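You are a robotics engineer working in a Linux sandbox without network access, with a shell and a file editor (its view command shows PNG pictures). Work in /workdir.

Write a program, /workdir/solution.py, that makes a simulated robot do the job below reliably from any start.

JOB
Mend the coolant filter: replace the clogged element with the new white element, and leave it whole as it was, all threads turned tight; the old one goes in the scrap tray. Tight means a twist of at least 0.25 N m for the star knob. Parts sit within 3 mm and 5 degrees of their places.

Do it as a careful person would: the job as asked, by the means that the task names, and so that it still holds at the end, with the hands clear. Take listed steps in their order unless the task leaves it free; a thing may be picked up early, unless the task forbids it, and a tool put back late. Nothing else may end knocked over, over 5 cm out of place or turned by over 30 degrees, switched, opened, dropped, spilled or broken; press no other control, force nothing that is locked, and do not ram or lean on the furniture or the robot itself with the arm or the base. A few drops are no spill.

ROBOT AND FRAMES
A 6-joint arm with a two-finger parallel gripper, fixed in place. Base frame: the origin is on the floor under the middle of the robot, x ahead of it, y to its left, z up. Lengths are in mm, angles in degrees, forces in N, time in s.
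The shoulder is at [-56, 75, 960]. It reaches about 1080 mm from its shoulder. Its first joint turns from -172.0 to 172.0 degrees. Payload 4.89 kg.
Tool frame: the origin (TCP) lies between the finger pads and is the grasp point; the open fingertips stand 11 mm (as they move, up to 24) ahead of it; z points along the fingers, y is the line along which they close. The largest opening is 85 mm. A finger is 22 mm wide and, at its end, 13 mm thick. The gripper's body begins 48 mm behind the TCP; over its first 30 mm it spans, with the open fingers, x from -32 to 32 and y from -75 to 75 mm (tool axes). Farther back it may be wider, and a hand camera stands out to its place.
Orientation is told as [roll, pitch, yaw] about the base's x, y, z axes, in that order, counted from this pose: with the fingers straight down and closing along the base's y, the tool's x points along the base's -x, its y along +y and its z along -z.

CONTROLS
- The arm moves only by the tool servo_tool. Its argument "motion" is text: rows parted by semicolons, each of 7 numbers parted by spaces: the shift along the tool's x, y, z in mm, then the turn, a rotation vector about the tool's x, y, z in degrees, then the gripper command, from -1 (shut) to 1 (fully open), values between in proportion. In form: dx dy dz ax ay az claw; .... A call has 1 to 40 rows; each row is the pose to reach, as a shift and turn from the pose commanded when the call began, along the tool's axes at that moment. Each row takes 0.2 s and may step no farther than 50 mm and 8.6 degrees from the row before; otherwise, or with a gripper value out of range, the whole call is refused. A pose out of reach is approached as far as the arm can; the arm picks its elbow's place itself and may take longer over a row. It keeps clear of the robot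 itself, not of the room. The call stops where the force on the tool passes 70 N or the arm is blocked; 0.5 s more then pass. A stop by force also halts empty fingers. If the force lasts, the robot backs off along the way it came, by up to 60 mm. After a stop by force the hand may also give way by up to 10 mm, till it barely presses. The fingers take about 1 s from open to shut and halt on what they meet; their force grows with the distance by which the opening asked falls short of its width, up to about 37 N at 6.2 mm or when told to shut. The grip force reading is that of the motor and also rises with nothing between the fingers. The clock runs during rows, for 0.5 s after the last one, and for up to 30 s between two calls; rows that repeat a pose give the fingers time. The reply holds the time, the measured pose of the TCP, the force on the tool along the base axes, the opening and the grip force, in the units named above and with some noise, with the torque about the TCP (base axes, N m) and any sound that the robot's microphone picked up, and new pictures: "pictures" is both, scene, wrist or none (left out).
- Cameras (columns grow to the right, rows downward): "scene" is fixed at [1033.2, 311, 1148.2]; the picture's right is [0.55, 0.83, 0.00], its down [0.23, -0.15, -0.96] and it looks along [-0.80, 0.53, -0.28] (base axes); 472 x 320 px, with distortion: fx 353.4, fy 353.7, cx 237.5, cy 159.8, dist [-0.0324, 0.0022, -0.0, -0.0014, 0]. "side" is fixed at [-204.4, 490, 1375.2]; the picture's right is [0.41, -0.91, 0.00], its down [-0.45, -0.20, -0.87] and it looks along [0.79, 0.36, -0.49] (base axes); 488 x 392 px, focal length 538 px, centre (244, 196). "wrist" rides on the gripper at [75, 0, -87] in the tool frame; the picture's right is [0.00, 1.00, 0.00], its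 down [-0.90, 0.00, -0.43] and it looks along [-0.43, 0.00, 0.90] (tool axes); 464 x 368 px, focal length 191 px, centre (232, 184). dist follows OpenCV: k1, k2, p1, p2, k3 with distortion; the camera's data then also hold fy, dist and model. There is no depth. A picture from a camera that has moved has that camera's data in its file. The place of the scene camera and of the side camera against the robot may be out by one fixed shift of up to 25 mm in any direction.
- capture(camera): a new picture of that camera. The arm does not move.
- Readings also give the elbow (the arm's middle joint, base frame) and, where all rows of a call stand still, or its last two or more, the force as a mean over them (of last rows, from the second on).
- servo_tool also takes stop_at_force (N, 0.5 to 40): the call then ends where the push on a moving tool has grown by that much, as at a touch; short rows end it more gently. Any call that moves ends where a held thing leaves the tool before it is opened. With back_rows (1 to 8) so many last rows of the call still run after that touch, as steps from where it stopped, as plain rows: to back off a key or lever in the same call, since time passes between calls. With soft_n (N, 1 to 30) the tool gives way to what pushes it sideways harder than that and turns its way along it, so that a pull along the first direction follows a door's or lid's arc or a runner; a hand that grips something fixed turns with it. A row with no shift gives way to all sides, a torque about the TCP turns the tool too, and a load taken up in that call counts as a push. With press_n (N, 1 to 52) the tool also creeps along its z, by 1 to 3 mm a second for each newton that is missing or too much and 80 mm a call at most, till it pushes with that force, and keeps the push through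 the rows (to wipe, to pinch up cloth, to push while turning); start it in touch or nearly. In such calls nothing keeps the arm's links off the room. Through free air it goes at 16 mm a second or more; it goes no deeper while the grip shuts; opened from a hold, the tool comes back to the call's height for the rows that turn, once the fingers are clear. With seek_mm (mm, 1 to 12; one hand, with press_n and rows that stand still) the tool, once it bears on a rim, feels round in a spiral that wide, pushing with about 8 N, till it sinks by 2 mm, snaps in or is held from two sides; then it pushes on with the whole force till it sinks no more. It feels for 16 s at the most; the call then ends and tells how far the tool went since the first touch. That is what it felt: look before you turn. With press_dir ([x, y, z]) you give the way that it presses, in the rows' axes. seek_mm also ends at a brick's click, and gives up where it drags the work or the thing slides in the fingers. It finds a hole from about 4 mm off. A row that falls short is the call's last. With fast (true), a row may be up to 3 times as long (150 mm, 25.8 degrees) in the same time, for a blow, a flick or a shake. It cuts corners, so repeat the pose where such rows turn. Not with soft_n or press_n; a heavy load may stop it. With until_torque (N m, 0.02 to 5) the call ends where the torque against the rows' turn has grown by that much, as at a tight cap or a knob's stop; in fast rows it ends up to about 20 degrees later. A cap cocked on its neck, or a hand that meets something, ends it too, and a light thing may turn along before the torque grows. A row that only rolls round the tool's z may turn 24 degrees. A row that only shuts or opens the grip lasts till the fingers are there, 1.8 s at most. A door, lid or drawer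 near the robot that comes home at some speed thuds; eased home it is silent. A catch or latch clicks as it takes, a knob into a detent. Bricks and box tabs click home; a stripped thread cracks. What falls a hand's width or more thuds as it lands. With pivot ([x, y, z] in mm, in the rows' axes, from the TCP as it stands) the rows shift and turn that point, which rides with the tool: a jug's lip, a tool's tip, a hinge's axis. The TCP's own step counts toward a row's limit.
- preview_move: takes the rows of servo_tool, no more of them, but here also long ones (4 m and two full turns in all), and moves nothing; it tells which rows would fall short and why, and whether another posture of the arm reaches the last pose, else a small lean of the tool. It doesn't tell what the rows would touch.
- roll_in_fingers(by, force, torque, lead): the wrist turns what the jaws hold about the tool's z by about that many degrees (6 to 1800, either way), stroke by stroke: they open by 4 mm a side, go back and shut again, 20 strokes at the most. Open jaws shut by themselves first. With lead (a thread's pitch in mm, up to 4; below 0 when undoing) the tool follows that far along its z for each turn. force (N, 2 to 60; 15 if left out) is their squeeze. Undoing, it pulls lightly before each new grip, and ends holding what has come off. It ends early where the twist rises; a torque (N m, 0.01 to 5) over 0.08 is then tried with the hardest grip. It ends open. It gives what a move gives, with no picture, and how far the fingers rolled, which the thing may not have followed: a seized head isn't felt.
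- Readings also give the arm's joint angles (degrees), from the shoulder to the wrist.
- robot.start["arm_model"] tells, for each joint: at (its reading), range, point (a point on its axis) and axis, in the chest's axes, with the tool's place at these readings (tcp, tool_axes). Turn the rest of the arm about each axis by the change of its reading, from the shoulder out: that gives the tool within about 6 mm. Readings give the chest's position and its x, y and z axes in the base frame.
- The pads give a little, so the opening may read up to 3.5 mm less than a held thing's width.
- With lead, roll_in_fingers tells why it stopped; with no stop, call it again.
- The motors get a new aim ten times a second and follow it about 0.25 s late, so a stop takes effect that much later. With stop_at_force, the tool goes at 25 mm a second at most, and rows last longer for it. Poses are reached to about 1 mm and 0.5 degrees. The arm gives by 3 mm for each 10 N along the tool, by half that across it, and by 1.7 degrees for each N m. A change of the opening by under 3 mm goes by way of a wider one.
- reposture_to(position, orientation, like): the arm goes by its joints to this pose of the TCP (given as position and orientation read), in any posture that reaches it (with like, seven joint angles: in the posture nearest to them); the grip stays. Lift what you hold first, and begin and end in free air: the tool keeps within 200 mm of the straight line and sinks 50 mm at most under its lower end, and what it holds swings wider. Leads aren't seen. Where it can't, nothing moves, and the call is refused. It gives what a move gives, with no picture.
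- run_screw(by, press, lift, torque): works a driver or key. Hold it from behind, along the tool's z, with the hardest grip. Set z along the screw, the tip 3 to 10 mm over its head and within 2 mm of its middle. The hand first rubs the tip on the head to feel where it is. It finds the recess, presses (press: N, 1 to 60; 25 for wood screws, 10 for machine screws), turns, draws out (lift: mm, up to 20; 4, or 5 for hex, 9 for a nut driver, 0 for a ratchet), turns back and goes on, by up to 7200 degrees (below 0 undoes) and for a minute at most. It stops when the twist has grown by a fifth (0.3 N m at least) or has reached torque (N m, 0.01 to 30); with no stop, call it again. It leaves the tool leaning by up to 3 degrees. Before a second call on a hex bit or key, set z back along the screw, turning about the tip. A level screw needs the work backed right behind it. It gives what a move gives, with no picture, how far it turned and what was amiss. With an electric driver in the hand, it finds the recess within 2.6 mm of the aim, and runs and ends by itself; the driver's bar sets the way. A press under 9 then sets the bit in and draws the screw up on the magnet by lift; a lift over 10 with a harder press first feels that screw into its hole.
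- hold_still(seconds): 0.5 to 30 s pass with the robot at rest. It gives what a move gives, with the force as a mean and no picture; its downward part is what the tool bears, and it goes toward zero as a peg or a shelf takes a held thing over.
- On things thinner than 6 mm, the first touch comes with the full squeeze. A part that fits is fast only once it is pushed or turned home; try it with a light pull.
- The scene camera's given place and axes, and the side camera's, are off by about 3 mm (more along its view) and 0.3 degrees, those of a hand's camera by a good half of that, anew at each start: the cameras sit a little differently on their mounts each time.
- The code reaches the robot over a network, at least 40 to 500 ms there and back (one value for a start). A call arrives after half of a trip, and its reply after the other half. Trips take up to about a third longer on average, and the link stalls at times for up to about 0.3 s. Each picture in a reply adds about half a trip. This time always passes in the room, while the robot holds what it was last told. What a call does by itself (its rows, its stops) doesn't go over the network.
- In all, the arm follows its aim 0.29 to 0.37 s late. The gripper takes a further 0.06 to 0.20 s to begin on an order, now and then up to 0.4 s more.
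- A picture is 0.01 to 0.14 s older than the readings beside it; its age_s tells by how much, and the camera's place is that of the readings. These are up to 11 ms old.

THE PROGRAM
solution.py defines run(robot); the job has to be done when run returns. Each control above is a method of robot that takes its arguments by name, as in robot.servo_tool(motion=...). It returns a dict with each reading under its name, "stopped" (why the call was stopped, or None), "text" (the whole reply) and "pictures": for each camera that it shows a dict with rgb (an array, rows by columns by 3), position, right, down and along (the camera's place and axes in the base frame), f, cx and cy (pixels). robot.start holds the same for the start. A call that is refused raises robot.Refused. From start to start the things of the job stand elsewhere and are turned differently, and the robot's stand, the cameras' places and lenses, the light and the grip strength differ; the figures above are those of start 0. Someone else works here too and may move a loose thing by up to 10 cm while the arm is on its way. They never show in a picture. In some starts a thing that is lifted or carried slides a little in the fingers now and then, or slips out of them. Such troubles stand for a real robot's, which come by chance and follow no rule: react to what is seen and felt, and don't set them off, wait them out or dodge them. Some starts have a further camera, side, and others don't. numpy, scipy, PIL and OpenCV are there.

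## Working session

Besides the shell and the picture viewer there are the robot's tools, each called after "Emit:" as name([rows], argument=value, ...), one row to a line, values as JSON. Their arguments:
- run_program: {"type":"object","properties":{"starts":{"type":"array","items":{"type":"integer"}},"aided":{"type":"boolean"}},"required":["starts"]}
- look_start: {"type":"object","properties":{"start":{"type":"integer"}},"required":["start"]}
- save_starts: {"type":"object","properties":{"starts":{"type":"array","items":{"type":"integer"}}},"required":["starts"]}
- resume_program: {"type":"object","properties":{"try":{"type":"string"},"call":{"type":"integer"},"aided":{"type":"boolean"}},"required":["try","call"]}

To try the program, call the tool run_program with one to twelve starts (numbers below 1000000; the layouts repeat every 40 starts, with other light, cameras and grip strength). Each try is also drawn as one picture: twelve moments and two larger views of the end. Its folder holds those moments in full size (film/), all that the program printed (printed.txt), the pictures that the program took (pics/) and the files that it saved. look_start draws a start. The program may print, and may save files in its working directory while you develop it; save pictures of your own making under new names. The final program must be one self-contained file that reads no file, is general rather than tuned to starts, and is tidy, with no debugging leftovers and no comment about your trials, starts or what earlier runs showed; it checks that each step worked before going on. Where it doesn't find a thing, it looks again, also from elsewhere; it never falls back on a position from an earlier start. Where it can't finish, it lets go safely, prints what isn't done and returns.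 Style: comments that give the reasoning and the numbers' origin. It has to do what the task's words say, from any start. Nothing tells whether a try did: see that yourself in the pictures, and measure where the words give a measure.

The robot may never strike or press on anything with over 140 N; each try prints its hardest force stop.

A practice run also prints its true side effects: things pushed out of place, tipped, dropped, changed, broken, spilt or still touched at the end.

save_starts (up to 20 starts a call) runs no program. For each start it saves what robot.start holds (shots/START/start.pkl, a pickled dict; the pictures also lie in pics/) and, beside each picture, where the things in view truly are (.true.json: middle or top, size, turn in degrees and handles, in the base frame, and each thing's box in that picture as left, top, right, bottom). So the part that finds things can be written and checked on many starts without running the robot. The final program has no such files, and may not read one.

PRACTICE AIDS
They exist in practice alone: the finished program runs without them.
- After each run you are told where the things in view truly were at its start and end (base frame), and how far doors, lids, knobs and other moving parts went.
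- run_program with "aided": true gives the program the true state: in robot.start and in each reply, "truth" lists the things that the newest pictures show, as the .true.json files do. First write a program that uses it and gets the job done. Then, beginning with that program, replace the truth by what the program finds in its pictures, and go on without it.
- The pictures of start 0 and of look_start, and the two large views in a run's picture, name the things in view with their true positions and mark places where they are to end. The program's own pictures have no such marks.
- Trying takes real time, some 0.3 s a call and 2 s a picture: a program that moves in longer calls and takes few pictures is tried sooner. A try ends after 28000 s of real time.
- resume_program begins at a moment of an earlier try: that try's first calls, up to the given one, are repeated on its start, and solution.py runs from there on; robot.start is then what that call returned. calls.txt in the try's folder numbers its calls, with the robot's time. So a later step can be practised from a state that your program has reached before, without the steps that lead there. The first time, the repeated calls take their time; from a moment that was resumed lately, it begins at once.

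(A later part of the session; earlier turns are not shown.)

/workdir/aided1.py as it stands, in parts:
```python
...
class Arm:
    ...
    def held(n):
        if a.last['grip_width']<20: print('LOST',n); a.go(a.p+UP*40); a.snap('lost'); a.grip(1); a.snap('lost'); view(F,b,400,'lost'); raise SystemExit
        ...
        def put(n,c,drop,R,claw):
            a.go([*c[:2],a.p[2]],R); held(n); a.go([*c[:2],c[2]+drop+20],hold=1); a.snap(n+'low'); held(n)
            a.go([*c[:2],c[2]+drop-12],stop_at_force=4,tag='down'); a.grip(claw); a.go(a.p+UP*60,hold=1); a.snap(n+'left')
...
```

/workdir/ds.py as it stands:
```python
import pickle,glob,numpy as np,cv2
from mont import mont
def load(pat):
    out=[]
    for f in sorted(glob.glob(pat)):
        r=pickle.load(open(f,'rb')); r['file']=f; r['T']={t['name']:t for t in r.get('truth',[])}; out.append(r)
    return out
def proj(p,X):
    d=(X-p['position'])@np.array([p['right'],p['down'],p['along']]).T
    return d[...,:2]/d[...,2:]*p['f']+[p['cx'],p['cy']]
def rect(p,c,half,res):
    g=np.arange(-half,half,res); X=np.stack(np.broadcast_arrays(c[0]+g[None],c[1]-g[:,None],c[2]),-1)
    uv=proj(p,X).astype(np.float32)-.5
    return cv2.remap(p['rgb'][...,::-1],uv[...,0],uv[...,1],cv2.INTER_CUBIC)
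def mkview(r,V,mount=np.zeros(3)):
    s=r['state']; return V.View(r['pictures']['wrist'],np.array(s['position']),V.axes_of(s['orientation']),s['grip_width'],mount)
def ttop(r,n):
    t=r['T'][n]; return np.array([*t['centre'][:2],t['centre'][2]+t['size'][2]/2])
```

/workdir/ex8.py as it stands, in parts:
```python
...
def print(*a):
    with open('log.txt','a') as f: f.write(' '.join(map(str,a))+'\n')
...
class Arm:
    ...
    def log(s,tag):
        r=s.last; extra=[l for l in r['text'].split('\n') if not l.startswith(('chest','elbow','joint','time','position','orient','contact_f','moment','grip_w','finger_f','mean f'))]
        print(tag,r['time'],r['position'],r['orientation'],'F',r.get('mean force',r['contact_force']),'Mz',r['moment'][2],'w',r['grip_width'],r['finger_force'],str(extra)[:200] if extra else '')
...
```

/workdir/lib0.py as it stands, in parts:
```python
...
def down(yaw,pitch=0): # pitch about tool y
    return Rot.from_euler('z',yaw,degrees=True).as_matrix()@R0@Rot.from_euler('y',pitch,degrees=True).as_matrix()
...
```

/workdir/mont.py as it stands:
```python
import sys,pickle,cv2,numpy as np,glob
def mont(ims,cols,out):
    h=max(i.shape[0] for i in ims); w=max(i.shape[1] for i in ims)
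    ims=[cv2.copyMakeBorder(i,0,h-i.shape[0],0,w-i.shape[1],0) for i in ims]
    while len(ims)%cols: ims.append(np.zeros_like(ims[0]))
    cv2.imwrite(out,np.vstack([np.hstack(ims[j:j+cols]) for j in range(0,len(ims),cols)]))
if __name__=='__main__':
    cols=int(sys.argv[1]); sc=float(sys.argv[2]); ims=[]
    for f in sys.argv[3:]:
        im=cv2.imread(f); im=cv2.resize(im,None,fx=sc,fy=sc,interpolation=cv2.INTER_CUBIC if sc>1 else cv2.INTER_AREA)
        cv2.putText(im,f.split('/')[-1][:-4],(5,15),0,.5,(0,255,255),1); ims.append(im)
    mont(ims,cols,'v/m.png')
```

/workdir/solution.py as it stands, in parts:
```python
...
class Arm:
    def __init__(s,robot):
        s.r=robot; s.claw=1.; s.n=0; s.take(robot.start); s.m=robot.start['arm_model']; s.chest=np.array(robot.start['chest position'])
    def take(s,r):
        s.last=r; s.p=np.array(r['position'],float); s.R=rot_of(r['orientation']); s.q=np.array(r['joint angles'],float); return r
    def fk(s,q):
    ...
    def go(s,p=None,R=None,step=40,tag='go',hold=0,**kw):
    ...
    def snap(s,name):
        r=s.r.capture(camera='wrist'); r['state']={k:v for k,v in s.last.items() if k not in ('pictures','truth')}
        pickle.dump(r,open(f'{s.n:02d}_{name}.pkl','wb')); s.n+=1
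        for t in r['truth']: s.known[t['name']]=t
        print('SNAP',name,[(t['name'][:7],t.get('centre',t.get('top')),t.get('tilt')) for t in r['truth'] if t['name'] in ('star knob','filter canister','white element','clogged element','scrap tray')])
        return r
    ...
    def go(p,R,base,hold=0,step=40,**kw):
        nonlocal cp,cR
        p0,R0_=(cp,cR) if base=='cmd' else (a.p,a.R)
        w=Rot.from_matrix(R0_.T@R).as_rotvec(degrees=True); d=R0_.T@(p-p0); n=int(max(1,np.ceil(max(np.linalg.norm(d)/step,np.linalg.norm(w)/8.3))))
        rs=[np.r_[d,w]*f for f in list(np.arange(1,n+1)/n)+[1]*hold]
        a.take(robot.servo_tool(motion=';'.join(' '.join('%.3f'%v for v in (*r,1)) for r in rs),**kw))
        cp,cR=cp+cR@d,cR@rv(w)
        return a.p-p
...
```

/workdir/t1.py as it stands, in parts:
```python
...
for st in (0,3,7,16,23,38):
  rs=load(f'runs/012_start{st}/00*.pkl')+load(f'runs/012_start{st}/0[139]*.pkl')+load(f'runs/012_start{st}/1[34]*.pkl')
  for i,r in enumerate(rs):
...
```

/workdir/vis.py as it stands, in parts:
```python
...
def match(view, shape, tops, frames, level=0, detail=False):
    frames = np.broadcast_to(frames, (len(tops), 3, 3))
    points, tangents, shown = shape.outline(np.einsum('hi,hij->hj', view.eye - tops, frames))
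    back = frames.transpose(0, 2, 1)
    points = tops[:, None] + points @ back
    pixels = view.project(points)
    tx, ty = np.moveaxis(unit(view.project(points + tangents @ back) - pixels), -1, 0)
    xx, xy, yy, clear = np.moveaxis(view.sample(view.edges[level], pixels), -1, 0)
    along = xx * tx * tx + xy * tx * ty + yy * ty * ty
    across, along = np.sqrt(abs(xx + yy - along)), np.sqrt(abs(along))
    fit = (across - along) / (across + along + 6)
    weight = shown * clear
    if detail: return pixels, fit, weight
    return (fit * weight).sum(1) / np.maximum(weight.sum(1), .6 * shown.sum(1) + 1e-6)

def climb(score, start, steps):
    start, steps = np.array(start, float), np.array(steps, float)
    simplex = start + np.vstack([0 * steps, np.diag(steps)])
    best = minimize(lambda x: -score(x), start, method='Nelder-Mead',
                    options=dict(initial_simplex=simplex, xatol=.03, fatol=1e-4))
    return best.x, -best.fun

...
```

```bash
cd /workdir; cat runs/013*/log.txt
```

```text
cmd 0 {} [array([0.69, 0.27, 0.57]), array([0.61, 0.57, 0.65]), array([0.58, 0.43, 0.43])] mean [-0.29  0.03 -0.07] corr [0.35 0.18 0.15]
cmd 2 {} [array([0.78, 0.55, 0.46]), array([0.3 , 0.39, 0.35]), array([0.31, 0.4 , 0.44])] mean [ 0.08  0.03 -0.26] corr [0.05 0.09 0.1 ]
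mea 0 {} [array([0.75, 0.66, 0.71]), array([0.69, 0.65, 0.77]), array([0.56, 0.54, 0.55])] mean [ 0.03 -0.19  0.24] corr [-0.12 -0.16  0.04]
mea 2 {} [array([0.5 , 0.47, 0.62]), array([0.94, 0.53, 0.75]), array([0.4 , 0.35, 0.6 ])] mean [ 0.02  0.03 -0.  ] corr [-0.32 -0.1  -0.25]
cmd 0 {'stop_at_force': 20} [array([0.74, 0.57, 0.68]), array([0.73, 0.31, 0.46]), array([0.6 , 0.2 , 0.58])] mean [ 0.04 -0.03 -0.13] corr [0.23 0.05 0.05]
cmd 0 {} [array([0.79, 0.77, 1.09]), array([0.81, 1.06, 1.11]), array([0.7 , 0.9 , 0.89])] mean [ 0.17  0.   -0.27] corr [0.32 0.77 0.65]
cmd 2 {} [array([0.93, 0.4 , 0.43]), array([1.06, 0.79, 0.4 ]), array([0.91, 0.64, 0.75])] mean [-0.03  0.35  0.49] corr [0.86 0.41 0.06]
mea 0 {} [array([1.43, 0.78, 1.47]), array([0.78, 1.68, 1.31]), array([0.58, 0.96, 0.77])] mean [ 0.39 -0.25  0.13] corr [ 0.19 -0.98 -0.44]
mea 2 {} [array([0.95, 0.95, 1.07]), array([0.82, 0.93, 0.78]), array([0.57, 0.32, 0.62])] mean [-0.35  0.19 -0.07] corr [ 0.06 -0.11  0.21]
cmd 0 {'stop_at_force': 20} [array([1.12, 0.81, 0.71]), array([1.14, 1.13, 1.18]), array([0.84, 0.92, 0.74])] mean [-0.63  0.82 -0.53] corr [0.88 0.99 0.69]
```

```bash
cd /workdir; python - <<'E'
from ds import *
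import json
np.set_printoptions(suppress=True,precision=0,linewidth=200)
r=pickle.load(open('shots/0/start.pkl','rb')); print(r['arm_model'])
for s in range(40):
    r=pickle.load(open(f'shots/{s}/start.pkl','rb')); T={}
    for f in glob.glob(f'shots/{s}/pics/*.true.json'):
        j=json.load(open(f))
        for t in (j if isinstance(j,list) else j.get('things',j.get('truth',[]))): T[t['name']]=t
    tr=np.array(T['filter scrap tray']['top']); out=f'{s}'
    for c,p in r['pictures'].items():
        rgb=cv2.GaussianBlur(np.float32(p['rgb']),(0,0),.8); L=np.log(rgb+8)
        red=(L[...,0]-L[...,1]>.55)&(L[...,1]-L[...,2]<.3)
        n,lab,st,cen=cv2.connectedComponentsWithStats(np.uint8(red)); c_=[]
        for i in range(1,n):
            d=np.array([(cen[i,0]-p['cx'])/p['f'],(cen[i,1]-p['cy'])/p['f'],1])@np.array([p['right'],p['down'],p['along']])
            if d[2]>=0: continue
            t=(755-p['position'][2])/d[2]; X=p['position']+t*d; a=st[i,4]*(t/p['f'])**2
            if a>1000 and np.hypot(*X[:2])<1200: c_.append((int(a),int(np.linalg.norm((X-tr)[:2]))))
        out+=f' {c}{sorted(c_)[::-1][:3]}'
    print(out)
E
grep -h -o "stopped[^']*" runs/*/log.txt runs/*/printed.txt | sed 's/[0-9]\+/N/g' | cut -c1-200 | sort | uniq -c | sort -rn | head -20
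```

```text
{'at': [56.96, 0.66, 0.0, 93.81, 94.48, 90.0, 56.96], 'range': [[-170.0, 170.0], [-95.0, 112.0], [0.0, 0.0], [2.0, 164.0], [-66.0, 273.0], [-170.0, 170.0], [-175.0, 175.0]], 'point': [[60.0, 0.0, 0.0], [-55.7, 75.2, 0.0], [-55.7, 75.2, 0.0], [56.8, 7.9, 425.0], [269.9, 335.5, 394.4], [163.4, 404.8, 394.4], [218.0, 488.6, 294.4]], 'axis': [[0.0, 0.0, 1.0], [-0.8383, 0.5453, 0.0], [0.0, 0.0, 0.0], [-0.8383, 0.5453, 0.0], [0.8383, -0.5453, 0.0], [-0.5453, -0.8383, -0.0001], [0.0001, 0.0001, -1.0]], 'slides': [False, False, False, False, False, False, False], 'tcp': [218.0, 488.6, 152.4], 'tool_axes': [[-1.0, 0.0, -0.0001], [0.0, 1.0, 0.0001], [0.0001, 0.0001, -1.0]]}
0 scene[(11712, 8)] wrist[(2130, 63), (1317, 1007)] side[(10135, 3)]
1 scene[(12696, 23)] wrist[(7267, 38)] side[(15946, 13)]
2 scene[(8639, 39)] wrist[(13299, 11)] side[(15402, 20)]
3 scene[(8222, 12)] wrist[(9831, 14), (1110, 527)] side[(11530, 14)]
4 scene[(6160, 31)] wrist[(7755, 29)] side[(14301, 26)]
5 scene[(7150, 6)] wrist[] side[(15268, 12)]
6 scene[(7486, 27)] wrist[(16200, 4)] side[(13281, 20)]
7 scene[(5254, 43)] wrist[] side[(16162, 20)]
8 scene[(5041, 20)] wrist[(17623, 3)] side[(15832, 17)]
9 scene[(9720, 24)] wrist[(17754, 5)] side[(15850, 13)]
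10 scene[(8029, 28)] wrist[(16498, 6)] side[(8409, 32), (1032, 378)]
11 scene[(7306, 14)] wrist[(16436, 3)] side[(14345, 14)]
12 scene[(7914, 14)] wrist[(10105, 21)] side[(16217, 13)]
13 scene[(5328, 29)] wrist[(11110, 12)] side[(15014, 23)]
14 scene[(5958, 37)] wrist[(16807, 6)] side[(14340, 15)]
15 scene[(10554, 14)] wrist[(17355, 5)] side[(12068, 13)]
16 scene[(5802, 12)] wrist[(1600, 22)] side[(9998, 20)]
17 scene[(7193, 15)] wrist[(16285, 5)] side[(13034, 16), (1792, 406)]
18 scene[(11781, 18)] wrist[(17550, 6)] side[(14426, 16), (1366, 404)]
19 scene[(9702, 20)] wrist[(11590, 21)] side[(14319, 7), (1268, 511)]
20 scene[(8427, 18)] wrist[(9958, 19)] side[(16686, 12)]
21 scene[(11081, 10)] wrist[(6417, 34)] side[(9254, 19)]
22 scene[(11804, 17)] wrist[(17728, 3)] side[(12877, 12)]
23 scene[(11123, 20)] wrist[(16576, 4)] side[(14312, 17)]
24 scene[(3765, 39)] wrist[(17636, 1)] side[(14412, 15)]
25 scene[(7006, 7)] wrist[(13907, 13)] side[(15672, 17)]
26 scene[(6668, 14)] wrist[(17350, 2)] side[(14357, 14)]
27 scene[(6752, 13)] wrist[(2057, 61)] side[(13358, 22)]
28 scene[(7256, 26), (1651, 1056), (1274, 892)] wrist[(14995, 5)] side[(15712, 17)]
29 scene[(10622, 19)] wrist[(16252, 6)] side[(16194, 14)]
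30 scene[(8283, 27)] wrist[(9761, 10)] side[(14018, 16)]
31 scene[(6745, 26)] wrist[(16013, 8)] side[(14676, 18)]
32 scene[(11172, 13)] wrist[(14984, 5)] side[(12256, 11), (1100, 347)]
33 scene[(8562, 14)] wrist[(13581, 10)] side[(16376, 13)]
34 scene[(6165, 23)] wrist[(13271, 0)] side[(15178, 17)]
35 scene[(10813, 15)] wrist[(14077, 2)] side[(11019, 11)]
36 scene[(7987, 10)] wrist[(16631, 5)] side[(15831, 14)]
37 scene[(11727, 18)] wrist[(8789, 22)] side[(14531, 12)]
38 scene[(11334, 29)] wrist[(13909, 1)] side[(15696, 20)]
39 scene[(5518, 43)] wrist[(16666, 6)] side[(14650, 17)]
    108 stopped in row N: the force on the tool changed by as much as was asked; the commanded pose now lies on the row
     17 stopped in row N: the force on the tool passed its limit at N N (th
     15 stopped in row N: the torque grew by the amount asked; the commanded pose is now the measured one
     12 stopped: the twist at the wrist rose to the torque asked for
      7 stopped
      6 stopped in row N: the force on the tool changed by as much as was asked; the commanded pose now lies on the 
      5 stopped in row N: the held thing left the tool; the commanded pose i
      3 stopped in row N: the torque grew by the amount asked; the commanded pose is now the measured one | cmd [N.N N.  N.N]
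      3 stopped in row N: the held thing left the tool; the commanded pose is now the measured one
      3 stopped in row N: it sank and bears again, or is held from two sides; the commanded pose is now the measured one
      1 stopped: the jaws are shut, and hold nothing
      1 stopped: it has come off its thread and is still held
      1 stopped in row N: the torque grew by the amount asked; the commanded pose is now the measured one | cmd [N.N N.N N.N]
      1 stopped in row N: the force on the tool changed by as much as was as
```

```bash
cd /workdir; cat > sol.py <<'E'
"""Replace the coolant filter's clogged element, guided by the wrist camera and by touch.

Knob and canister come off and are parked on bare bench, the clogged element goes into the
scrap tray, and then the white element, the canister and the knob go on, as the leaflet shows.
Every part is looked for anew right before it is gripped, and again after it is let go.
Lengths are in mm, angles in degrees, forces in N, twists in N m.
"""
from dataclasses import dataclass

import cv2
import numpy as np
from scipy.optimize import minimize
from scipy.spatial.transform import Rotation

EAST, NORTH, UP = np.eye(3)
FLAT = np.array([1., 1., 0.])

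# The hand, from the robot's description (tool frame).
CAMERA = np.array([75., 0., -87.])
FULL_OPENING = 85.
FINGER_REACH = 24.

# The filter's dimensions. Heights count from the bench, whose own height is measured.
USUAL_BENCH = 740.      # height of a work bench; only aims the first looks
ROD_TOP = 144.
BLOCK_RADIUS = 62.      # the blue block with its plate and ports
LOW_THINGS = 45.        # block, tray, collets and tubes are all lower than this
PITCH = 1.25            # M8 thread, right-handed
TRAY_SIZE = np.array([120., 140.])
TRAY_RIM, TRAY_FLOOR = 30., 4.

TRAVEL = 205.           # TCP height at which empty fingers clear the knob by 20 mm
CARRY = ROD_TOP + 30    # a carried part's foot; it still clears the rod after a slide
HOVER = 36.             # TCP over a part for the last look: fingertips 12 mm above it
STROKE = 240.           # a multiple of the lobes' 60 degrees that the last joint can turn
TIGHT = 0.33            # the 0.25 N m asked for, and a third more for the reading's noise
ATTEMPTS = 6


class Mishap(Exception):
    """Something went wrong that another look and another attempt may mend."""


class Stuck(Exception):
    """The job cannot be finished."""


# ---------------------------------------------------------------- geometry

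def turn(vector):
    return Rotation.from_rotvec(np.asarray(vector, float), degrees=True).as_matrix()


def rotation_vector(matrix):
    return Rotation.from_matrix(matrix).as_rotvec(degrees=True)


def hand(yaw, lean=0.):
    """Tool axes with the fingers down. Where yaw is the bearing from the robot, the camera is on
    the robot's side, and a lean below zero tips the fingers outward, which adds reach."""
    return turn(UP * yaw) @ np.diag([-1., 1., -1.]) @ turn(NORTH * lean)


def yaw_of(tool):
    return np.degrees(np.arctan2(-tool[0, 1], tool[1, 1]))


def wrap(angle, period=360.):
    return (angle + period / 2) % period - period / 2


def unit(vectors):
    return vectors / (np.linalg.norm(vectors, axis=-1, keepdims=True) + 1e-9)


def apart(a, b):
    """Distance as seen from above."""
    return np.linalg.norm((a - b)[..., :2], axis=-1)


def at_height(point, z):
    return np.array([point[0], point[1], z])


def circle(radius, count):
    angles = np.arange(count) * 2 * np.pi / count
    return radius * np.c_[np.cos(angles), np.sin(angles), np.zeros(count)]


def square(middle, reach, step):
    """A level grid of points, rows by columns by 3; x grows with the column, y with the row."""
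    offsets = np.arange(-reach, reach + 1, step)
    return middle + offsets[None, :, None] * EAST + offsets[:, None, None] * NORTH


def climb(score, start, steps):
    """The nearest maximum of score, and its value."""
    simplex = start + np.vstack([np.zeros(len(steps)), np.diag(steps)])
    best = minimize(lambda x: -score(x), start, method='Nelder-Mead',
                    options=dict(initial_simplex=simplex, xatol=0.05, fatol=1e-3))
    return best.x, -best.fun


# ---------------------------------------------------------------- seeing

class Shape:
    """A turned part's edges, from its profile (radius, z), with the origin amid its top face."""

    def __init__(self, profile, holes=(), lobes=0., count=36):
        profile = np.array(profile, float)
        self.radius, self.length, self.lobes = profile[:, 0].max(), -profile[-1, 1], lobes
        # Each ring of edge points lies between two faces, given by normals (outward, upward).
        faces = [(0, 1)] + [(-dz, dr) for dr, dz in np.diff(profile, axis=0)] + [(0, -1)]
        rings = [(r, z, faces[i:i + 2], count) for i, (r, z) in enumerate(profile)]
        rings += [(r, z, [faces[0 if z == 0 else -1]] * 2, count // 3) for r, z in holes]
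        edges = []
        for r, z, between, n in rings:
            out, phase = circle(1, n), np.arange(n)[:, None] * 12 * np.pi / n
            radius = r + lobes * np.cos(phase)
            tangent = unit(np.cross(UP, out) * radius - out * 6 * lobes * np.sin(phase))
            normals = [np.cross(tangent, UP) * outward + UP * up for outward, up in between]
            edges.append([out * radius + UP * z, tangent, *normals])
        self.points, self.tangents, *self.normals = np.concatenate(edges, axis=1)

    def outline(self, eyes):
        """Edge points, their tangents and whether they show, for each eye in the part's frame."""
        sight = eyes[:, None] - self.points
        above, below = ((sight * normal).sum(-1) > 0 for normal in self.normals)
        points, tangents = (np.broadcast_to(a, sight.shape) for a in (self.points, self.tangents))
        if self.lobes:      # the knob is black all over, so only its silhouette shows
            return points, tangents, above ^ below
        # A cylinder adds the two lines along which the sight grazes its side.
        graze = np.arccos(self.radius / np.maximum(apart(eyes, 0), self.radius))[:, None]
        angles = np.arctan2(eyes[:, 1:2], eyes[:, :1]) + graze * np.repeat([-1, 1], 6)
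        z = np.broadcast_to(-self.length * np.tile(np.linspace(0.25, 0.95, 6), 2), angles.shape)
        sides = np.dstack([self.radius * np.cos(angles), self.radius * np.sin(angles), z])
        return (np.hstack([points, sides]), np.hstack([tangents, np.zeros_like(sides) + UP]),
                np.hstack([above | below, np.broadcast_to(graze > 0.6, angles.shape)]))


class View:
    """A picture with its camera. A wrist picture also knows what the hand itself hides."""

    def __init__(self, picture, arm=None):
        self.rgb = np.float32(picture['rgb'])
        self.axes = np.array([picture[key] for key in ('right', 'down', 'along')], float)
        self.eye = np.array(picture['position'], float)
        self.focal = np.array([picture['f'], picture.get('fy', picture['f'])])
        self.middle = np.array([picture['cx'], picture['cy']]) - 0.5
        # Ratios of the colours (warmth, greenness) don't change with shade or exposure; the
        # third layer is the lightness. The 8 grey levels keep grain in the dark from counting.
        soft = cv2.GaussianBlur(self.rgb, (0, 0), 1.0)
        red, green, blue = np.moveaxis(np.log(soft + 8), -1, 0)
        self.tint = np.dstack([red - blue, green - (red + blue) / 2, (red + green + blue) / 3])
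        self.red = (red - green > 0.55) & (green - blue < 0.3)
        self.glare = soft.max(-1) > 250
        self.clear = np.ones(self.red.shape, np.float32)
        if arm is not None:
            self.tcp, self.tool = arm.tcp, arm.tool
            self._hide_hand(arm.opening)
            self.eye = self.eye + arm.tool @ arm.mount
            self.edges = [self._edge_tensor(blur) for blur in (0.7, 1.5)]

    def _hide_hand(self, opening):
        rows, columns = np.indices(self.clear.shape)
        rays = self.ray(np.dstack([columns, rows])) @ self.tool
        for x in (13, 0, -13):      # a finger is 22 mm wide; the hand's body begins at z = -48
            hit = CAMERA + rays * (x - CAMERA[0]) / np.minimum(rays[..., :1], -1e-6)
            outward, back = abs(hit[..., 1]) - opening / 2, FINGER_REACH + 2 - hit[..., 2]
            self.clear[(back > 0) & (-2 < outward) & (outward < 20 + back) | (hit[..., 2] < -48)] = 0

    def _edge_tensor(self, blur):
        """Gradient products over all colours: the canister differs from the bench mostly in hue."""
        soft = cv2.GaussianBlur(self.rgb, (0, 0), blur)
        gx, gy = (cv2.Scharr(soft, -1, *order) * (blur / 32) for order in ((1, 0), (0, 1)))
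        return np.dstack([(gx * gx).mean(-1), (2 * gx * gy).mean(-1), (gy * gy).mean(-1), self.clear])

    def ray(self, pixels):
        flat = (pixels - self.middle) / self.focal
        return unit(np.concatenate([flat, np.ones_like(flat[..., :1])], -1) @ self.axes)

    def project(self, points):
        local = (points - self.eye) @ self.axes.T
        return local[..., :2] / np.maximum(local[..., 2:], 1) * self.focal + self.middle

    def sample(self, layer, points):
        """A picture layer at a 2-D array of points in the room; zero outside the picture."""
        return cv2.remap(np.float32(layer), np.float32(self.project(points)), None, cv2.INTER_LINEAR)

    def match(self, shape, tops, frames, coarse=False):
        """How well each pose's outline lies on edges that run its way: about 0.5 for the real
        part, under 0.3 for clutter. Contrast saturates, so that one strong edge cannot win."""
        frames = np.broadcast_to(frames, (len(tops), 3, 3))
        points, tangents, shown = shape.outline(np.einsum('hi,hij->hj', self.eye - tops, frames))
        back = frames.transpose(0, 2, 1)
        points = tops[:, None] + points @ back
        tx, ty = np.moveaxis(unit(self.project(points + tangents @ back) - self.project(points)), -1, 0)
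        xx, xy, yy, clear = np.moveaxis(self.sample(self.edges[coarse], points), -1, 0)
        energy = xx * tx * tx + xy * tx * ty + yy * ty * ty
        across, along = np.sqrt(abs(xx + yy - energy)), np.sqrt(abs(energy))
        weight = shown * clear
        fit = (across - along) / (across + along + 6) * weight
        return fit.sum(1) / np.maximum(weight.sum(1), 0.6 * shown.sum(1) + 1e-6)

    def hide(self, shape, top, frame):
        """Mark what a held part covers as unseen."""
        rim = circle(shape.radius + 5, 16)
        corners = self.project(top + np.vstack([rim, rim - UP * (shape.length + 5)]) @ frame.T)
        cv2.fillConvexPoly(self.clear, cv2.convexHull(np.int32(corners)), 0)

    def red_patches(self, z):
        """(area, place) of each red patch, taken to lie at height z."""
        _, _, stats, middles = cv2.connectedComponentsWithStats(np.uint8(self.red))
        patches = []
        for pixels, ray in zip(stats[1:, cv2.CC_STAT_AREA], self.ray(middles[1:])):
            if ray[2] < 0:
                distance = (z - self.eye[2]) / ray[2]
                patches.append((pixels * distance ** 2 / self.focal.prod(), self.eye + ray * distance))
        return patches

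    def usual_tint(self, points):
        """The most common tint among these points; the median, drawn into the densest cluster."""
        tints = self.sample(self.tint, points)[self.sample(self.clear, points) > 0.99]
        usual = np.median(tints, axis=0)
        for share in (0.7, 0.5, 0.4, 0.3, 0.3):
            distance = np.linalg.norm((tints - usual) * [1, 1, 0.2], axis=1)
            usual = tints[distance <= np.quantile(distance, share)].mean(0)
        return usual


@dataclass(eq=False)
class Part:
    name: str
    shape: Shape
    height: float
    width: float        # between the pads
    seat: float         # height of its top when fitted
    depth: float        # of the TCP under its top when gripped
    tints: tuple        # least and most warmth, greenness and lightness of its top over the bench's
    least_match: float = 0.3
    top: np.ndarray = None
    spin: float = 0.
    on_rod: bool = True

    @property
    def opening(self):
        return min(self.width + 22, FULL_OPENING)


def make_parts():
    """Knob, canister, clogged and white element. Grey things are 0.15 warmer than the bluish
    bench, brown ones 0.65. The grips leave the rod's tip 10 mm or more short of the palm, and the
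    fingertips on the knob 5 mm over what it stands on."""
    star = Shape([(18.55, -1.7), (18.55, -12)], lobes=1.8, count=72)
    can = Shape([(23.8, 0), (27.8, -5.3), (27.8, -94)], holes=[(4.5, 0)])
    element = Shape([(19.6, 0), (19.9, -72)], holes=[(4.9, 0), (4.9, -72)])
    return (Part('star knob', star, 26, 38, 160, -1, ([-0.15, -0.15, -3], [0.4, 0.15, -0.08]), 0.4),
            Part('canister', can, 94, 56, 134, 16, ([-0.1, -0.15, -0.45], [0.4, 0.15, 0.9])),
            Part('clogged element', element, 72, 40, 118, 11, ([0.4, -0.15, -1.3], [1.1, 0.25, 0.1])),
            Part('white element', element, 72, 40, 118, 11, ([-0.1, -0.15, -0.2], [0.4, 0.15, 1.2]),
                 on_rod=False))


# ---------------------------------------------------------------- moving

class Arm:
    """The robot's calls, in base coordinates, with their stops turned into Mishaps."""

    def __init__(self, robot):
        self.robot = robot
        self.model = {key: np.array(value, float) for key, value in robot.start['arm_model'].items()}
        self.chest = np.array(robot.start['chest position'], float)
        self.chest_axes = np.array(robot.start['chest axes'], float).T
        self.foot = self.chest + self.chest_axes @ self.model['point'][0]
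        self.mount = np.zeros(3)    # how far the wrist camera sits off its given place
        self.claw = 1.
        self.load = None            # width of what the fingers should be holding
        self._read(robot.start)

    def _read(self, reply):
        self.tcp = np.array(reply['position'], float)
        self.tool = Rotation.from_euler('xyz', reply['orientation'], degrees=True).as_matrix() @ hand(0)
        self.joints = np.array(reply['joint angles'], float)
        self.opening = reply['grip_width']
        self.twist = abs(reply['moment'][2])

    def bearing(self, point):
        x, y, _ = point - self.foot
        return np.degrees(np.arctan2(y, x))

    def _forward(self, joints):
        axes, origin, lines = self.chest_axes, self.chest, []
        for change, point, axis in zip(joints - self.model['at'], self.model['point'], self.model['axis']):
            lines.append((axes @ axis, origin + axes @ point))
            step = turn(axis * change)
            origin, axes = origin + axes @ (point - step @ point), axes @ step
        tcp = origin + axes @ self.model['tcp']
        jacobian = np.array([np.r_[np.cross(axis, tcp - point), 200 * axis] for axis, point in lines]).T
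        return tcp, axes @ self.model['tool_axes'].T, jacobian

    def solve(self, tcp, tool):
        """Joint angles for a pose in the present posture, or None if it is out of easy reach.
        A radian counts as 200 mm. The elbow stays 14 degrees short of straight."""
        joints = self.joints.copy()
        joints[0] += wrap(self.bearing(tcp) - self.bearing(self.tcp))
        joints[3] = max(joints[3], 40)
        joints[6] = wrap(joints[0] - yaw_of(tool))
        for _ in range(30):
            now, axes, jacobian = self._forward(joints)
            error = np.r_[tcp - now, 200 * np.radians(rotation_vector(tool @ axes.T))]
            if np.linalg.norm(error) < 0.5:
                within = abs(joints - self.model['range'].mean(1)) <= np.ptp(self.model['range'], axis=1) / 2 - 5
                return joints if joints[3] > 14 and within[[0, 1, 4, 5, 6]].all() else None
            change = jacobian.T @ np.linalg.solve(jacobian @ jacobian.T + 100 * np.eye(6), error)
            joints += np.degrees(change).clip(-15, 15)
            joints[3] = max(joints[3], 8)
        return None

    def reaches(self, tcp, tool):
        return self.solve(tcp, tool) is not None

    def rows(self, rows, **options):
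        motion = ';'.join(' '.join(f'{value:.3f}' for value in (*row, self.claw)) for row in rows)
        reply = self.robot.servo_tool(motion=motion, **options)
        self._read(reply)
        stopped = reply['stopped'] or ''
        if self.load and (self.opening < self.load - 6 or 'left the tool' in stopped):
            self.load = None
            raise Mishap('it slipped out of the fingers')
        if 'passed its limit' in stopped or 'blocked' in stopped:
            raise Mishap('the hand ran into something')
        return reply

    def move(self, tcp, tool=None, step=40., touch=None):
        """Go straight to a pose; with touch, stop at that force. True if it stopped early."""
        tool = self.tool if tool is None else tool
        joints = self.solve(tcp, tool)
        if joints is None:
            raise Mishap('a pose is out of reach')
        # Swing the way round that keeps the last joint within its range.
        swing = wrap(yaw_of(tool) - yaw_of(self.tool))
        change = joints - self.joints
        swing += 360 * round((change[0] - change[6] - swing) / 360)
        tip = rotation_vector((turn(UP * swing) @ self.tool).T @ tool)
        count = int(max(np.linalg.norm(tcp - self.tcp) / step, (abs(swing) + np.linalg.norm(tip)) / 8.3)) + 1
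        way = [(self.tcp + (tcp - self.tcp) * share, turn(UP * swing * share) @ self.tool @ turn(tip * share))
               for share in np.arange(count + 1) / count]
        options = {} if touch is None else {'stop_at_force': touch}
        for first in range(0, count, 20):   # 20 rows turn under 180 degrees, as rotation vectors must
            (origin, axes), *poses = way[first:first + 21]
            if self.rows([np.r_[(p - origin) @ axes, rotation_vector(axes.T @ r)] for p, r in poses],
                         **options)['stopped']:
                return True
        return False

    def roll(self, angle, lead=0., **options):
        """Turn about the tool's z (clockwise from above), along a thread of that lead."""
        count = int(abs(angle) / 24.01) + 1
        angles = angle * np.arange(1, count + 1) / count
        return bool(self.rows([(0, 0, lead * a / 360, 0, 0, a) for a in angles], **options)['stopped'])

    def seek(self):
        """Feel for the hole, pressing straight down even where the hand leans."""
        self.rows(np.zeros((3, 6)), press_n=8, seek_mm=4, press_dir=[float(v) for v in -UP @ self.tool])

    def open(self, opening=FULL_OPENING):
        self.claw, self.load = 2 * opening / FULL_OPENING - 1, None
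        if abs(self.opening - opening) > 2:
            self.rows(np.zeros((1, 6)))

    def shut(self, width):
        self.claw = -1.
        self.rows(np.zeros((1, 6)))
        if not -4 < self.opening - width < 6:   # the pads give; the knob is 4 mm wider over its tips
            raise Mishap(f'the fingers shut to {self.opening:.0f} mm, not {width:.0f} mm')
        self.load = width

    def look(self):
        """A wrist picture; the still row lets the arm settle, as pictures lag the readings."""
        return View(self.rows(np.zeros((1, 6)), pictures='wrist')['pictures']['wrist'], self)


# ---------------------------------------------------------------- the bench and what is on it

class Scene:
    """What the wrist pictures have told so far."""
    REACH, CELL = 400, 5    # of the map of bare bench round the filter

    def __init__(self):
        self.parts = make_parts()
        self.bench = USUAL_BENCH
        self.axis = None        # where the rod's line meets the bench
        self.tint = None        # of the bench
        self.tray, self.tray_yaw = None, 0.
        self.cells = self.bare = None

    def settle(self, axis):
        self.axis, self.bench = axis, axis[2]
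        self.cells = square(axis, self.REACH, self.CELL)
        self.bare = np.zeros(self.cells.shape[:2], bool)

    def map_bench(self, view):
        """Note which cells show the bench's own colour; a newer look overrules an older one."""
        plain = (abs(view.tint - self.tint) < [0.1, 0.06, 0.5]).all(-1) & ~view.glare
        seen = view.sample(view.clear, self.cells) > 0.99
        self.bare[seen] = view.sample(plain, self.cells)[seen] > 0.6

    def room(self, points, ignoring=None):
        """Distance from each point to the nearest cell that is not known to be bare."""
        bare = self.bare if ignoring is None else self.bare | (apart(self.cells, ignoring) < 32)
        distance = self.CELL * cv2.distanceTransform(np.pad(np.uint8(bare), 1), cv2.DIST_L2, 5)[1:-1, 1:-1]
        index = np.rint((points - self.cells[0, 0])[..., :2] / self.CELL).astype(int).clip(0, len(bare) - 1)
        return distance[index[..., 1], index[..., 0]]

    def in_tray(self, point):
        return self.tray is not None and (
            abs((point - self.tray) @ turn(UP * self.tray_yaw))[:2] < TRAY_SIZE / 2 - 8).all()

    def find_tray(self, view, near, reach=200, cell=4):
        """Fit the rim's rectangle to the red that shows; what the hand hides counts neither way."""
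        points = square(at_height(near, self.bench + TRAY_RIM), reach, cell)
        evidence = view.sample(view.clear * (2 * view.red - 1), points)
        best = 0.25     # at least this share of the tray must show
        for yaw in range(0, 180, 6):
            beyond = (abs(square(0, 112, cell) @ turn(UP * yaw))[..., :2] - TRAY_SIZE / 2).max(-1)
            kernel = np.where(beyond < 0, 1., -1. * (beyond < 20)) / (beyond < 0).sum()
            score = cv2.filter2D(evidence, -1, kernel, borderType=cv2.BORDER_CONSTANT)
            if score.max() > best:
                best = score.max()
                self.tray, self.tray_yaw = points.reshape(-1, 3)[score.argmax()] - UP * TRAY_RIM, yaw
        return best > 0.25

    def _best(self, view, part, tops, ways):
        """The best upright pose near these tops, refined along two ways: (match, top, spin)."""
        ring = tops[:, None] + circle(12, 8)
        tint = np.median(view.sample(view.tint, ring), axis=1) - self.tint
        tops = tops[(view.sample(view.clear, ring).min(1) > 0.9)
                    & (tint > part.tints[0]).all(1) & (tint < part.tints[1]).all(1)]
        best = 0., None, 0.
        if not len(tops):
            return best
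        spins = np.arange(0., 60., 12.) if part.shape.lobes else np.zeros(1)
        scores = np.array([np.concatenate([view.match(part.shape, batch, turn(UP * spin), coarse=True)
                                           for batch in np.array_split(tops, len(tops) // 1000 + 1)])
                           for spin in spins])
        for _ in range(3):
            spin, index = np.unravel_index(scores.argmax(), scores.shape)
            if scores[spin, index] < 0.1:
                break
            x = np.array([0., 0., spins[spin]])
            for coarse, size in ((True, 1.5), (False, 0.5)):
                x, score = climb(lambda x: view.match(part.shape, tops[index][None] + x[:2] @ ways,
                                                      turn(UP * x[2] * len(spins[1:2])), coarse)[0],
                                 x, size * np.array([1, 1, 2]))
            if score > best[0]:
                best = score, tops[index] + x[:2] @ ways, x[2]
            scores[:, np.linalg.norm(tops - tops[index], axis=1) < 12] = 0
        return best

    def find_level(self, view, part, near, reach):
        """Look for the part with its top at the height of near; None if it isn't there."""
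        tops = square(near, reach, 3).reshape(-1, 3)
        score, top, spin = max((self._best(view, part, batch, np.array([EAST, NORTH]))
                                for batch in np.array_split(tops, len(tops) // 30000 + 1)),
                               key=lambda found: found[0])
        return (top, spin) if score > part.least_match else None

    def find(self, view, part, near, reach):
        """Look for the part on the rod and on the bench within reach of near, and note its place."""
        options = []
        if apart(near, self.axis) < reach + 5:
            heights = np.arange(part.seat - 4, ROD_TOP + part.height + 3, 2)
            sideways = unit(np.cross(view.eye - self.axis, UP))
            score, top, spin = self._best(view, part, self.axis + heights[:, None] * UP, np.array([UP, sideways]))
            if top is not None and apart(top, self.axis) < 3 and top[2] > self.bench + part.seat - 10:
                options.append((score, top, spin, True))
        floor = TRAY_FLOOR * self.in_tray(near)
        tops = square(at_height(near, self.bench + floor + part.height), reach, 3).reshape(-1, 3)
        tops = tops[apart(tops, self.axis) > BLOCK_RADIUS - 10]
        if len(tops):
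            options.append((*self._best(view, part, tops, np.array([EAST, NORTH])), False))
        options = [option for option in options if option[0] > part.least_match]
        if options:
            _, part.top, part.spin, part.on_rod = max(options, key=lambda option: option[0])
        return bool(options)

    def clearance(self, part, tcp, tool, opening):
        """The least gap between the hand and everything but this part. The hand is taken as balls
        round its fingertips, knuckles, body and the two boxes at its wrist."""
        half = opening / 2
        balls = np.array([(0, side * (half + out), z, radius) for side in (-1, 1) for out, z, radius in
                          ((6, 12, 12), (10, -10, 13), (15, -35, 18), (8, -62, 26))]
                         + [(0, 0, -85, 36), (50, 0, -100, 24), (82, 0, -97, 28), (-48, 0, -115, 30)])
        middles, radii = tcp + balls[:, :3] @ tool.T, balls[:, 3]
        columns = [(other.top, other.shape.radius + 2) for other in self.parts
                   if other is not part and other.top is not None]
        if apart(tcp, self.axis) > 30:
            columns.append((self.axis + UP * ROD_TOP, 6))
        gaps = [(apart(middles, top) - radius, middles[:, 2] - top[2]) for top, radius in columns
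                if apart(tcp, top) > 10]
        gaps.append((self.room(middles, ignoring=tcp), middles[:, 2] - self.bench - LOW_THINGS))
        beside, above = np.moveaxis(gaps, 1, 0)
        outside = np.hypot(beside.clip(0), above.clip(0)) + np.maximum(beside, above).clip(None, 0)
        return (outside - radii).min()

    def parking_place(self, part, foot, near):
        """Bare bench with room for the hand, not far from near, and close enough to the robot's
        foot that upright fingers still reach it should someone move the part by 10 cm."""
        others = [self.axis] + [other.top for other in self.parts if other is not part and other.top is not None]
        spacing = np.min([apart(self.cells, other) for other in others], axis=0)
        room = self.room(self.cells)
        merit = (room.clip(0, 65) + 0.5 * spacing.clip(0, 130) - 0.1 * apart(self.cells, near)
                 - 0.3 * (apart(self.cells, foot) - 780).clip(0))
        merit[(room < part.width / 2 + 15) | (spacing < 75) | (apart(self.cells, foot) > 870)] = -np.inf
        if not np.isfinite(merit.max()):
            raise Mishap('no bare bench was seen')
        return self.cells.reshape(-1, 3)[merit.argmax()]


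# ---------------------------------------------------------------- the job

class Job:
    def __init__(self, robot):
        self.robot = robot
        self.arm = Arm(robot)
        self.scene = Scene()
        self.knob, self.canister, self.clogged, self.white = self.scene.parts
        self.held = None        # the part in the fingers, with its top and its axes in the tool frame
        self.held_top = self.held_frame = None
        self.tight = False

    # ---- getting about

    def rise(self, z):
        """Straight up to height z, or as high as the arm reaches there."""
        arm = self.arm
        for height in np.arange(z, arm.tcp[2] + 4, -15):
            if arm.reaches(at_height(arm.tcp, height), arm.tool):
                arm.move(at_height(arm.tcp, height), step=20)
                return

    def travel(self, tcp, tool):
        """Take the empty hand to a pose by a way that passes over everything on the bench."""
        arm, level = self.arm, self.scene.bench + TRAVEL
        self.rise(level)
        if tcp[2] < level:
            arm.move(at_height(tcp, level), tool)
        arm.move(tcp, tool)

    def look_at(self, point, distance, swing=0., lean=0.):
        """Look at a point from that far, 15 degrees off the tool's z, where no finger hides it."""
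        yaw = self.arm.bearing(point) + swing
        for extra in (0, -8, 8, -16, 16, -24, 24, -32, 32):
            tool = hand(yaw, lean + extra)
            tcp = point - tool @ (CAMERA + distance * turn(NORTH * -15) @ UP)
            if tcp[2] > self.scene.bench + TRAVEL - 10 and self.arm.reaches(tcp, tool):
                if distance > 250:
                    self.rise(self.scene.bench + TRAVEL)
                self.arm.move(tcp, tool)
                return self.arm.look()
        raise Mishap('no pose gives that view')

    def posture(self, part, top, depth, leans, goals=(), yaws=None):
        """Tool axes for gripping or setting down a part with its top there: in reach, also at
        carrying height and over the goals, and otherwise with the most room round the hand."""
        arm, scene = self.arm, self.scene
        tcp, bearing = top - UP * depth, arm.bearing(top)
        carrying = scene.bench + CARRY + part.height - depth
        yaws = bearing + np.arange(-150, 151, 15) if yaws is None else yaws

        def cost(option):
            room = scene.clearance(part, tcp, hand(*option), part.opening)
            return 0.04 * abs(wrap(option[0] - bearing)) + 0.4 * abs(option[1]) - min(room, 20) - 3 * min(room, 5)

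        for lean in leans[:]:
            if not all(arm.reaches(at_height(goal, carrying), hand(arm.bearing(goal), lean)) for goal in goals):
                leans = leans[1:] or leans
        for option in sorted(((yaw, lean) for yaw in yaws for lean in leans), key=cost):
            if all(arm.reaches(at_height(tcp, z), hand(*option)) for z in (carrying, tcp[2])):
                return hand(*option)
        raise Mishap(f'the {part.name} is out of reach')

    # ---- finding things

    def leads(self):
        """Places worth a look: big red patches, as the scrap tray stands beside the filter; after
        those, a ring round the robot."""
        arm = self.arm
        pictures = self.robot.start['pictures'].values()
        patches = [patch for picture in pictures for patch in View(picture).red_patches(USUAL_BENCH + 15)]
        for area, place in sorted(patches, key=lambda patch: -patch[0])[:4]:
            if area > 2500 and apart(place, arm.foot) < 1200:   # a seventh of the tray
                yield place
        first = arm.bearing(arm.tcp)
        for swing in (0, 35, 70, 35, 0, -35, -70, -105):
            yield at_height(arm.foot, USUAL_BENCH) + turn(UP * (first + swing)) @ EAST * 800

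    def find_filter(self):
        arm, scene, knob = self.arm, self.scene, self.knob
        for lead in self.leads():
            try:
                # From 12 cm short of the lead, which also keeps the hand off the machines there.
                view = self.look_at(lead - 120 * unit((lead - arm.foot) * FLAT), 430)
                if not scene.find_tray(view, lead, reach=400):
                    continue
                scene.tint = view.usual_tint(square(scene.tray, 110, 4))
                found = scene.find_level(view, knob, scene.tray + UP * knob.seat, 320)
                if found:
                    return self.measure_filter(*found)
            except Mishap as mishap:
                print(f'Looking for the filter: {mishap}.')
        raise Stuck('the filter was not found')

    def measure_filter(self, top, spin):
        """Sight the knob from all round. The lines of sight must meet, which gives both the rod's
        axis and how far the camera sits off its given place."""
        arm, scene, knob = self.arm, self.scene, self.knob
        equations, values = [0.1 * np.eye(3, 6, 3)], [np.zeros(3)]    # sights 0.2 mm, mount 2 mm
        for swing, lean, distance in ((0, 0, 200), (120, 0, 150), (60, 18, 155), (-30, -22, 150),
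                                      (-75, 18, 155), (-120, -22, 150)):
            view = self.look_at(top, distance, swing, lean)
            found = scene.find_level(view, knob, top, 24)
            if found:
                top, spin = found
                sight = unit(top - view.eye)
                across = np.eye(3) - np.outer(sight, sight)
                equations.append(np.hstack([across, -across @ view.tool]))
                values.append(across @ view.eye)
        matrix, values = np.vstack(equations), np.concatenate(values)
        solution = np.linalg.lstsq(matrix, values, rcond=None)[0]
        if len(equations) < 5 or abs(matrix @ solution - values).max() > 1.5:
            raise Mishap('the sightings of the knob do not agree')
        knob.top, knob.spin, arm.mount = solution[:3], spin, solution[3:]
        scene.settle(knob.top - UP * knob.seat)
        for part in (self.canister, self.clogged):
            part.top = scene.axis + UP * part.seat

    def survey(self, point, swing=0.):
        """Look over the bench round a point, and note anything that has been moved."""
        scene = self.scene
        view = self.look_at(at_height(point, scene.bench), 440, swing)
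        scene.map_bench(view)
        scene.find_tray(view, scene.tray)
        for part in scene.parts:
            if not part.on_rod and part.top is not None and not scene.find(view, part, part.top, 9):
                scene.find(view, part, part.top, 130)
        return view

    def locate(self, part):
        """Find a part: near where it last was, then from other sides, then all over the bench."""
        scene = self.scene
        last = scene.axis if part.top is None else part.top
        ring = circle(180, 4) @ turn(UP * (self.arm.bearing(scene.axis) + 45))
        for point, swing, reach in ([(last, 0, 130), (last, 0, 250), (last, 90, 250), (last, -90, 250)]
                                    + [(scene.axis + offset, 0, 250) for offset in ring]):
            try:
                if scene.find(self.survey(point, swing), part, point, reach):
                    return
            except Mishap as mishap:
                print(f'Looking for the {part.name}: {mishap}.')
        raise Stuck(f'the {part.name} was not found standing anywhere')

    def seated(self, part):
        """Whether the part is home on the rod, by a close and slanting look at its top."""
        arm, scene = self.arm, self.scene
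        if not part.on_rod:
            return False
        hover = at_height(scene.axis, max(part.top[2] + HOVER, scene.bench + ROD_TOP + 20))
        if np.linalg.norm(arm.tcp - hover) > 15:
            self.travel(hover, hand(arm.bearing(scene.axis)))
        return (scene.find(arm.look(), part, scene.axis, 0) and part.on_rod
                and abs(part.top[2] - scene.bench - part.seat) < 2.8)   # what is asked is 3 mm

    # ---- gripping and carrying

    def grip(self, part, goals):
        arm, scene = self.arm, self.scene
        yaws, leans = None, [0, -8, -16, -24, -32]
        if part is self.knob:   # across two flats; on the rod, with room to turn it loose
            yaws = part.spin + np.arange(0, 360, 60)
            if part.on_rod:
                start = arm.bearing(part.top) - STROKE / 2
                yaws, leans = [start + wrap(part.spin - start, 60)], [0]
        tool = self.posture(part, part.top, part.depth, leans, goals, yaws)
        arm.open(part.opening)
        self.travel(part.top + UP * HOVER, tool)
        expected, spin, view = part.top, part.spin, arm.look()
        if not scene.find(view, part, expected, 9) or apart(part.top, expected) > 8:
            scene.find(view, part, expected, 130)
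            raise Mishap('it is no longer where it was')
        if part is self.knob:
            tool = turn(UP * wrap(part.spin - spin, 60)) @ tool
        if part.on_rod:
            part.top = at_height(scene.axis, part.top[2])
        if arm.move(part.top - UP * part.depth, tool, touch=6):
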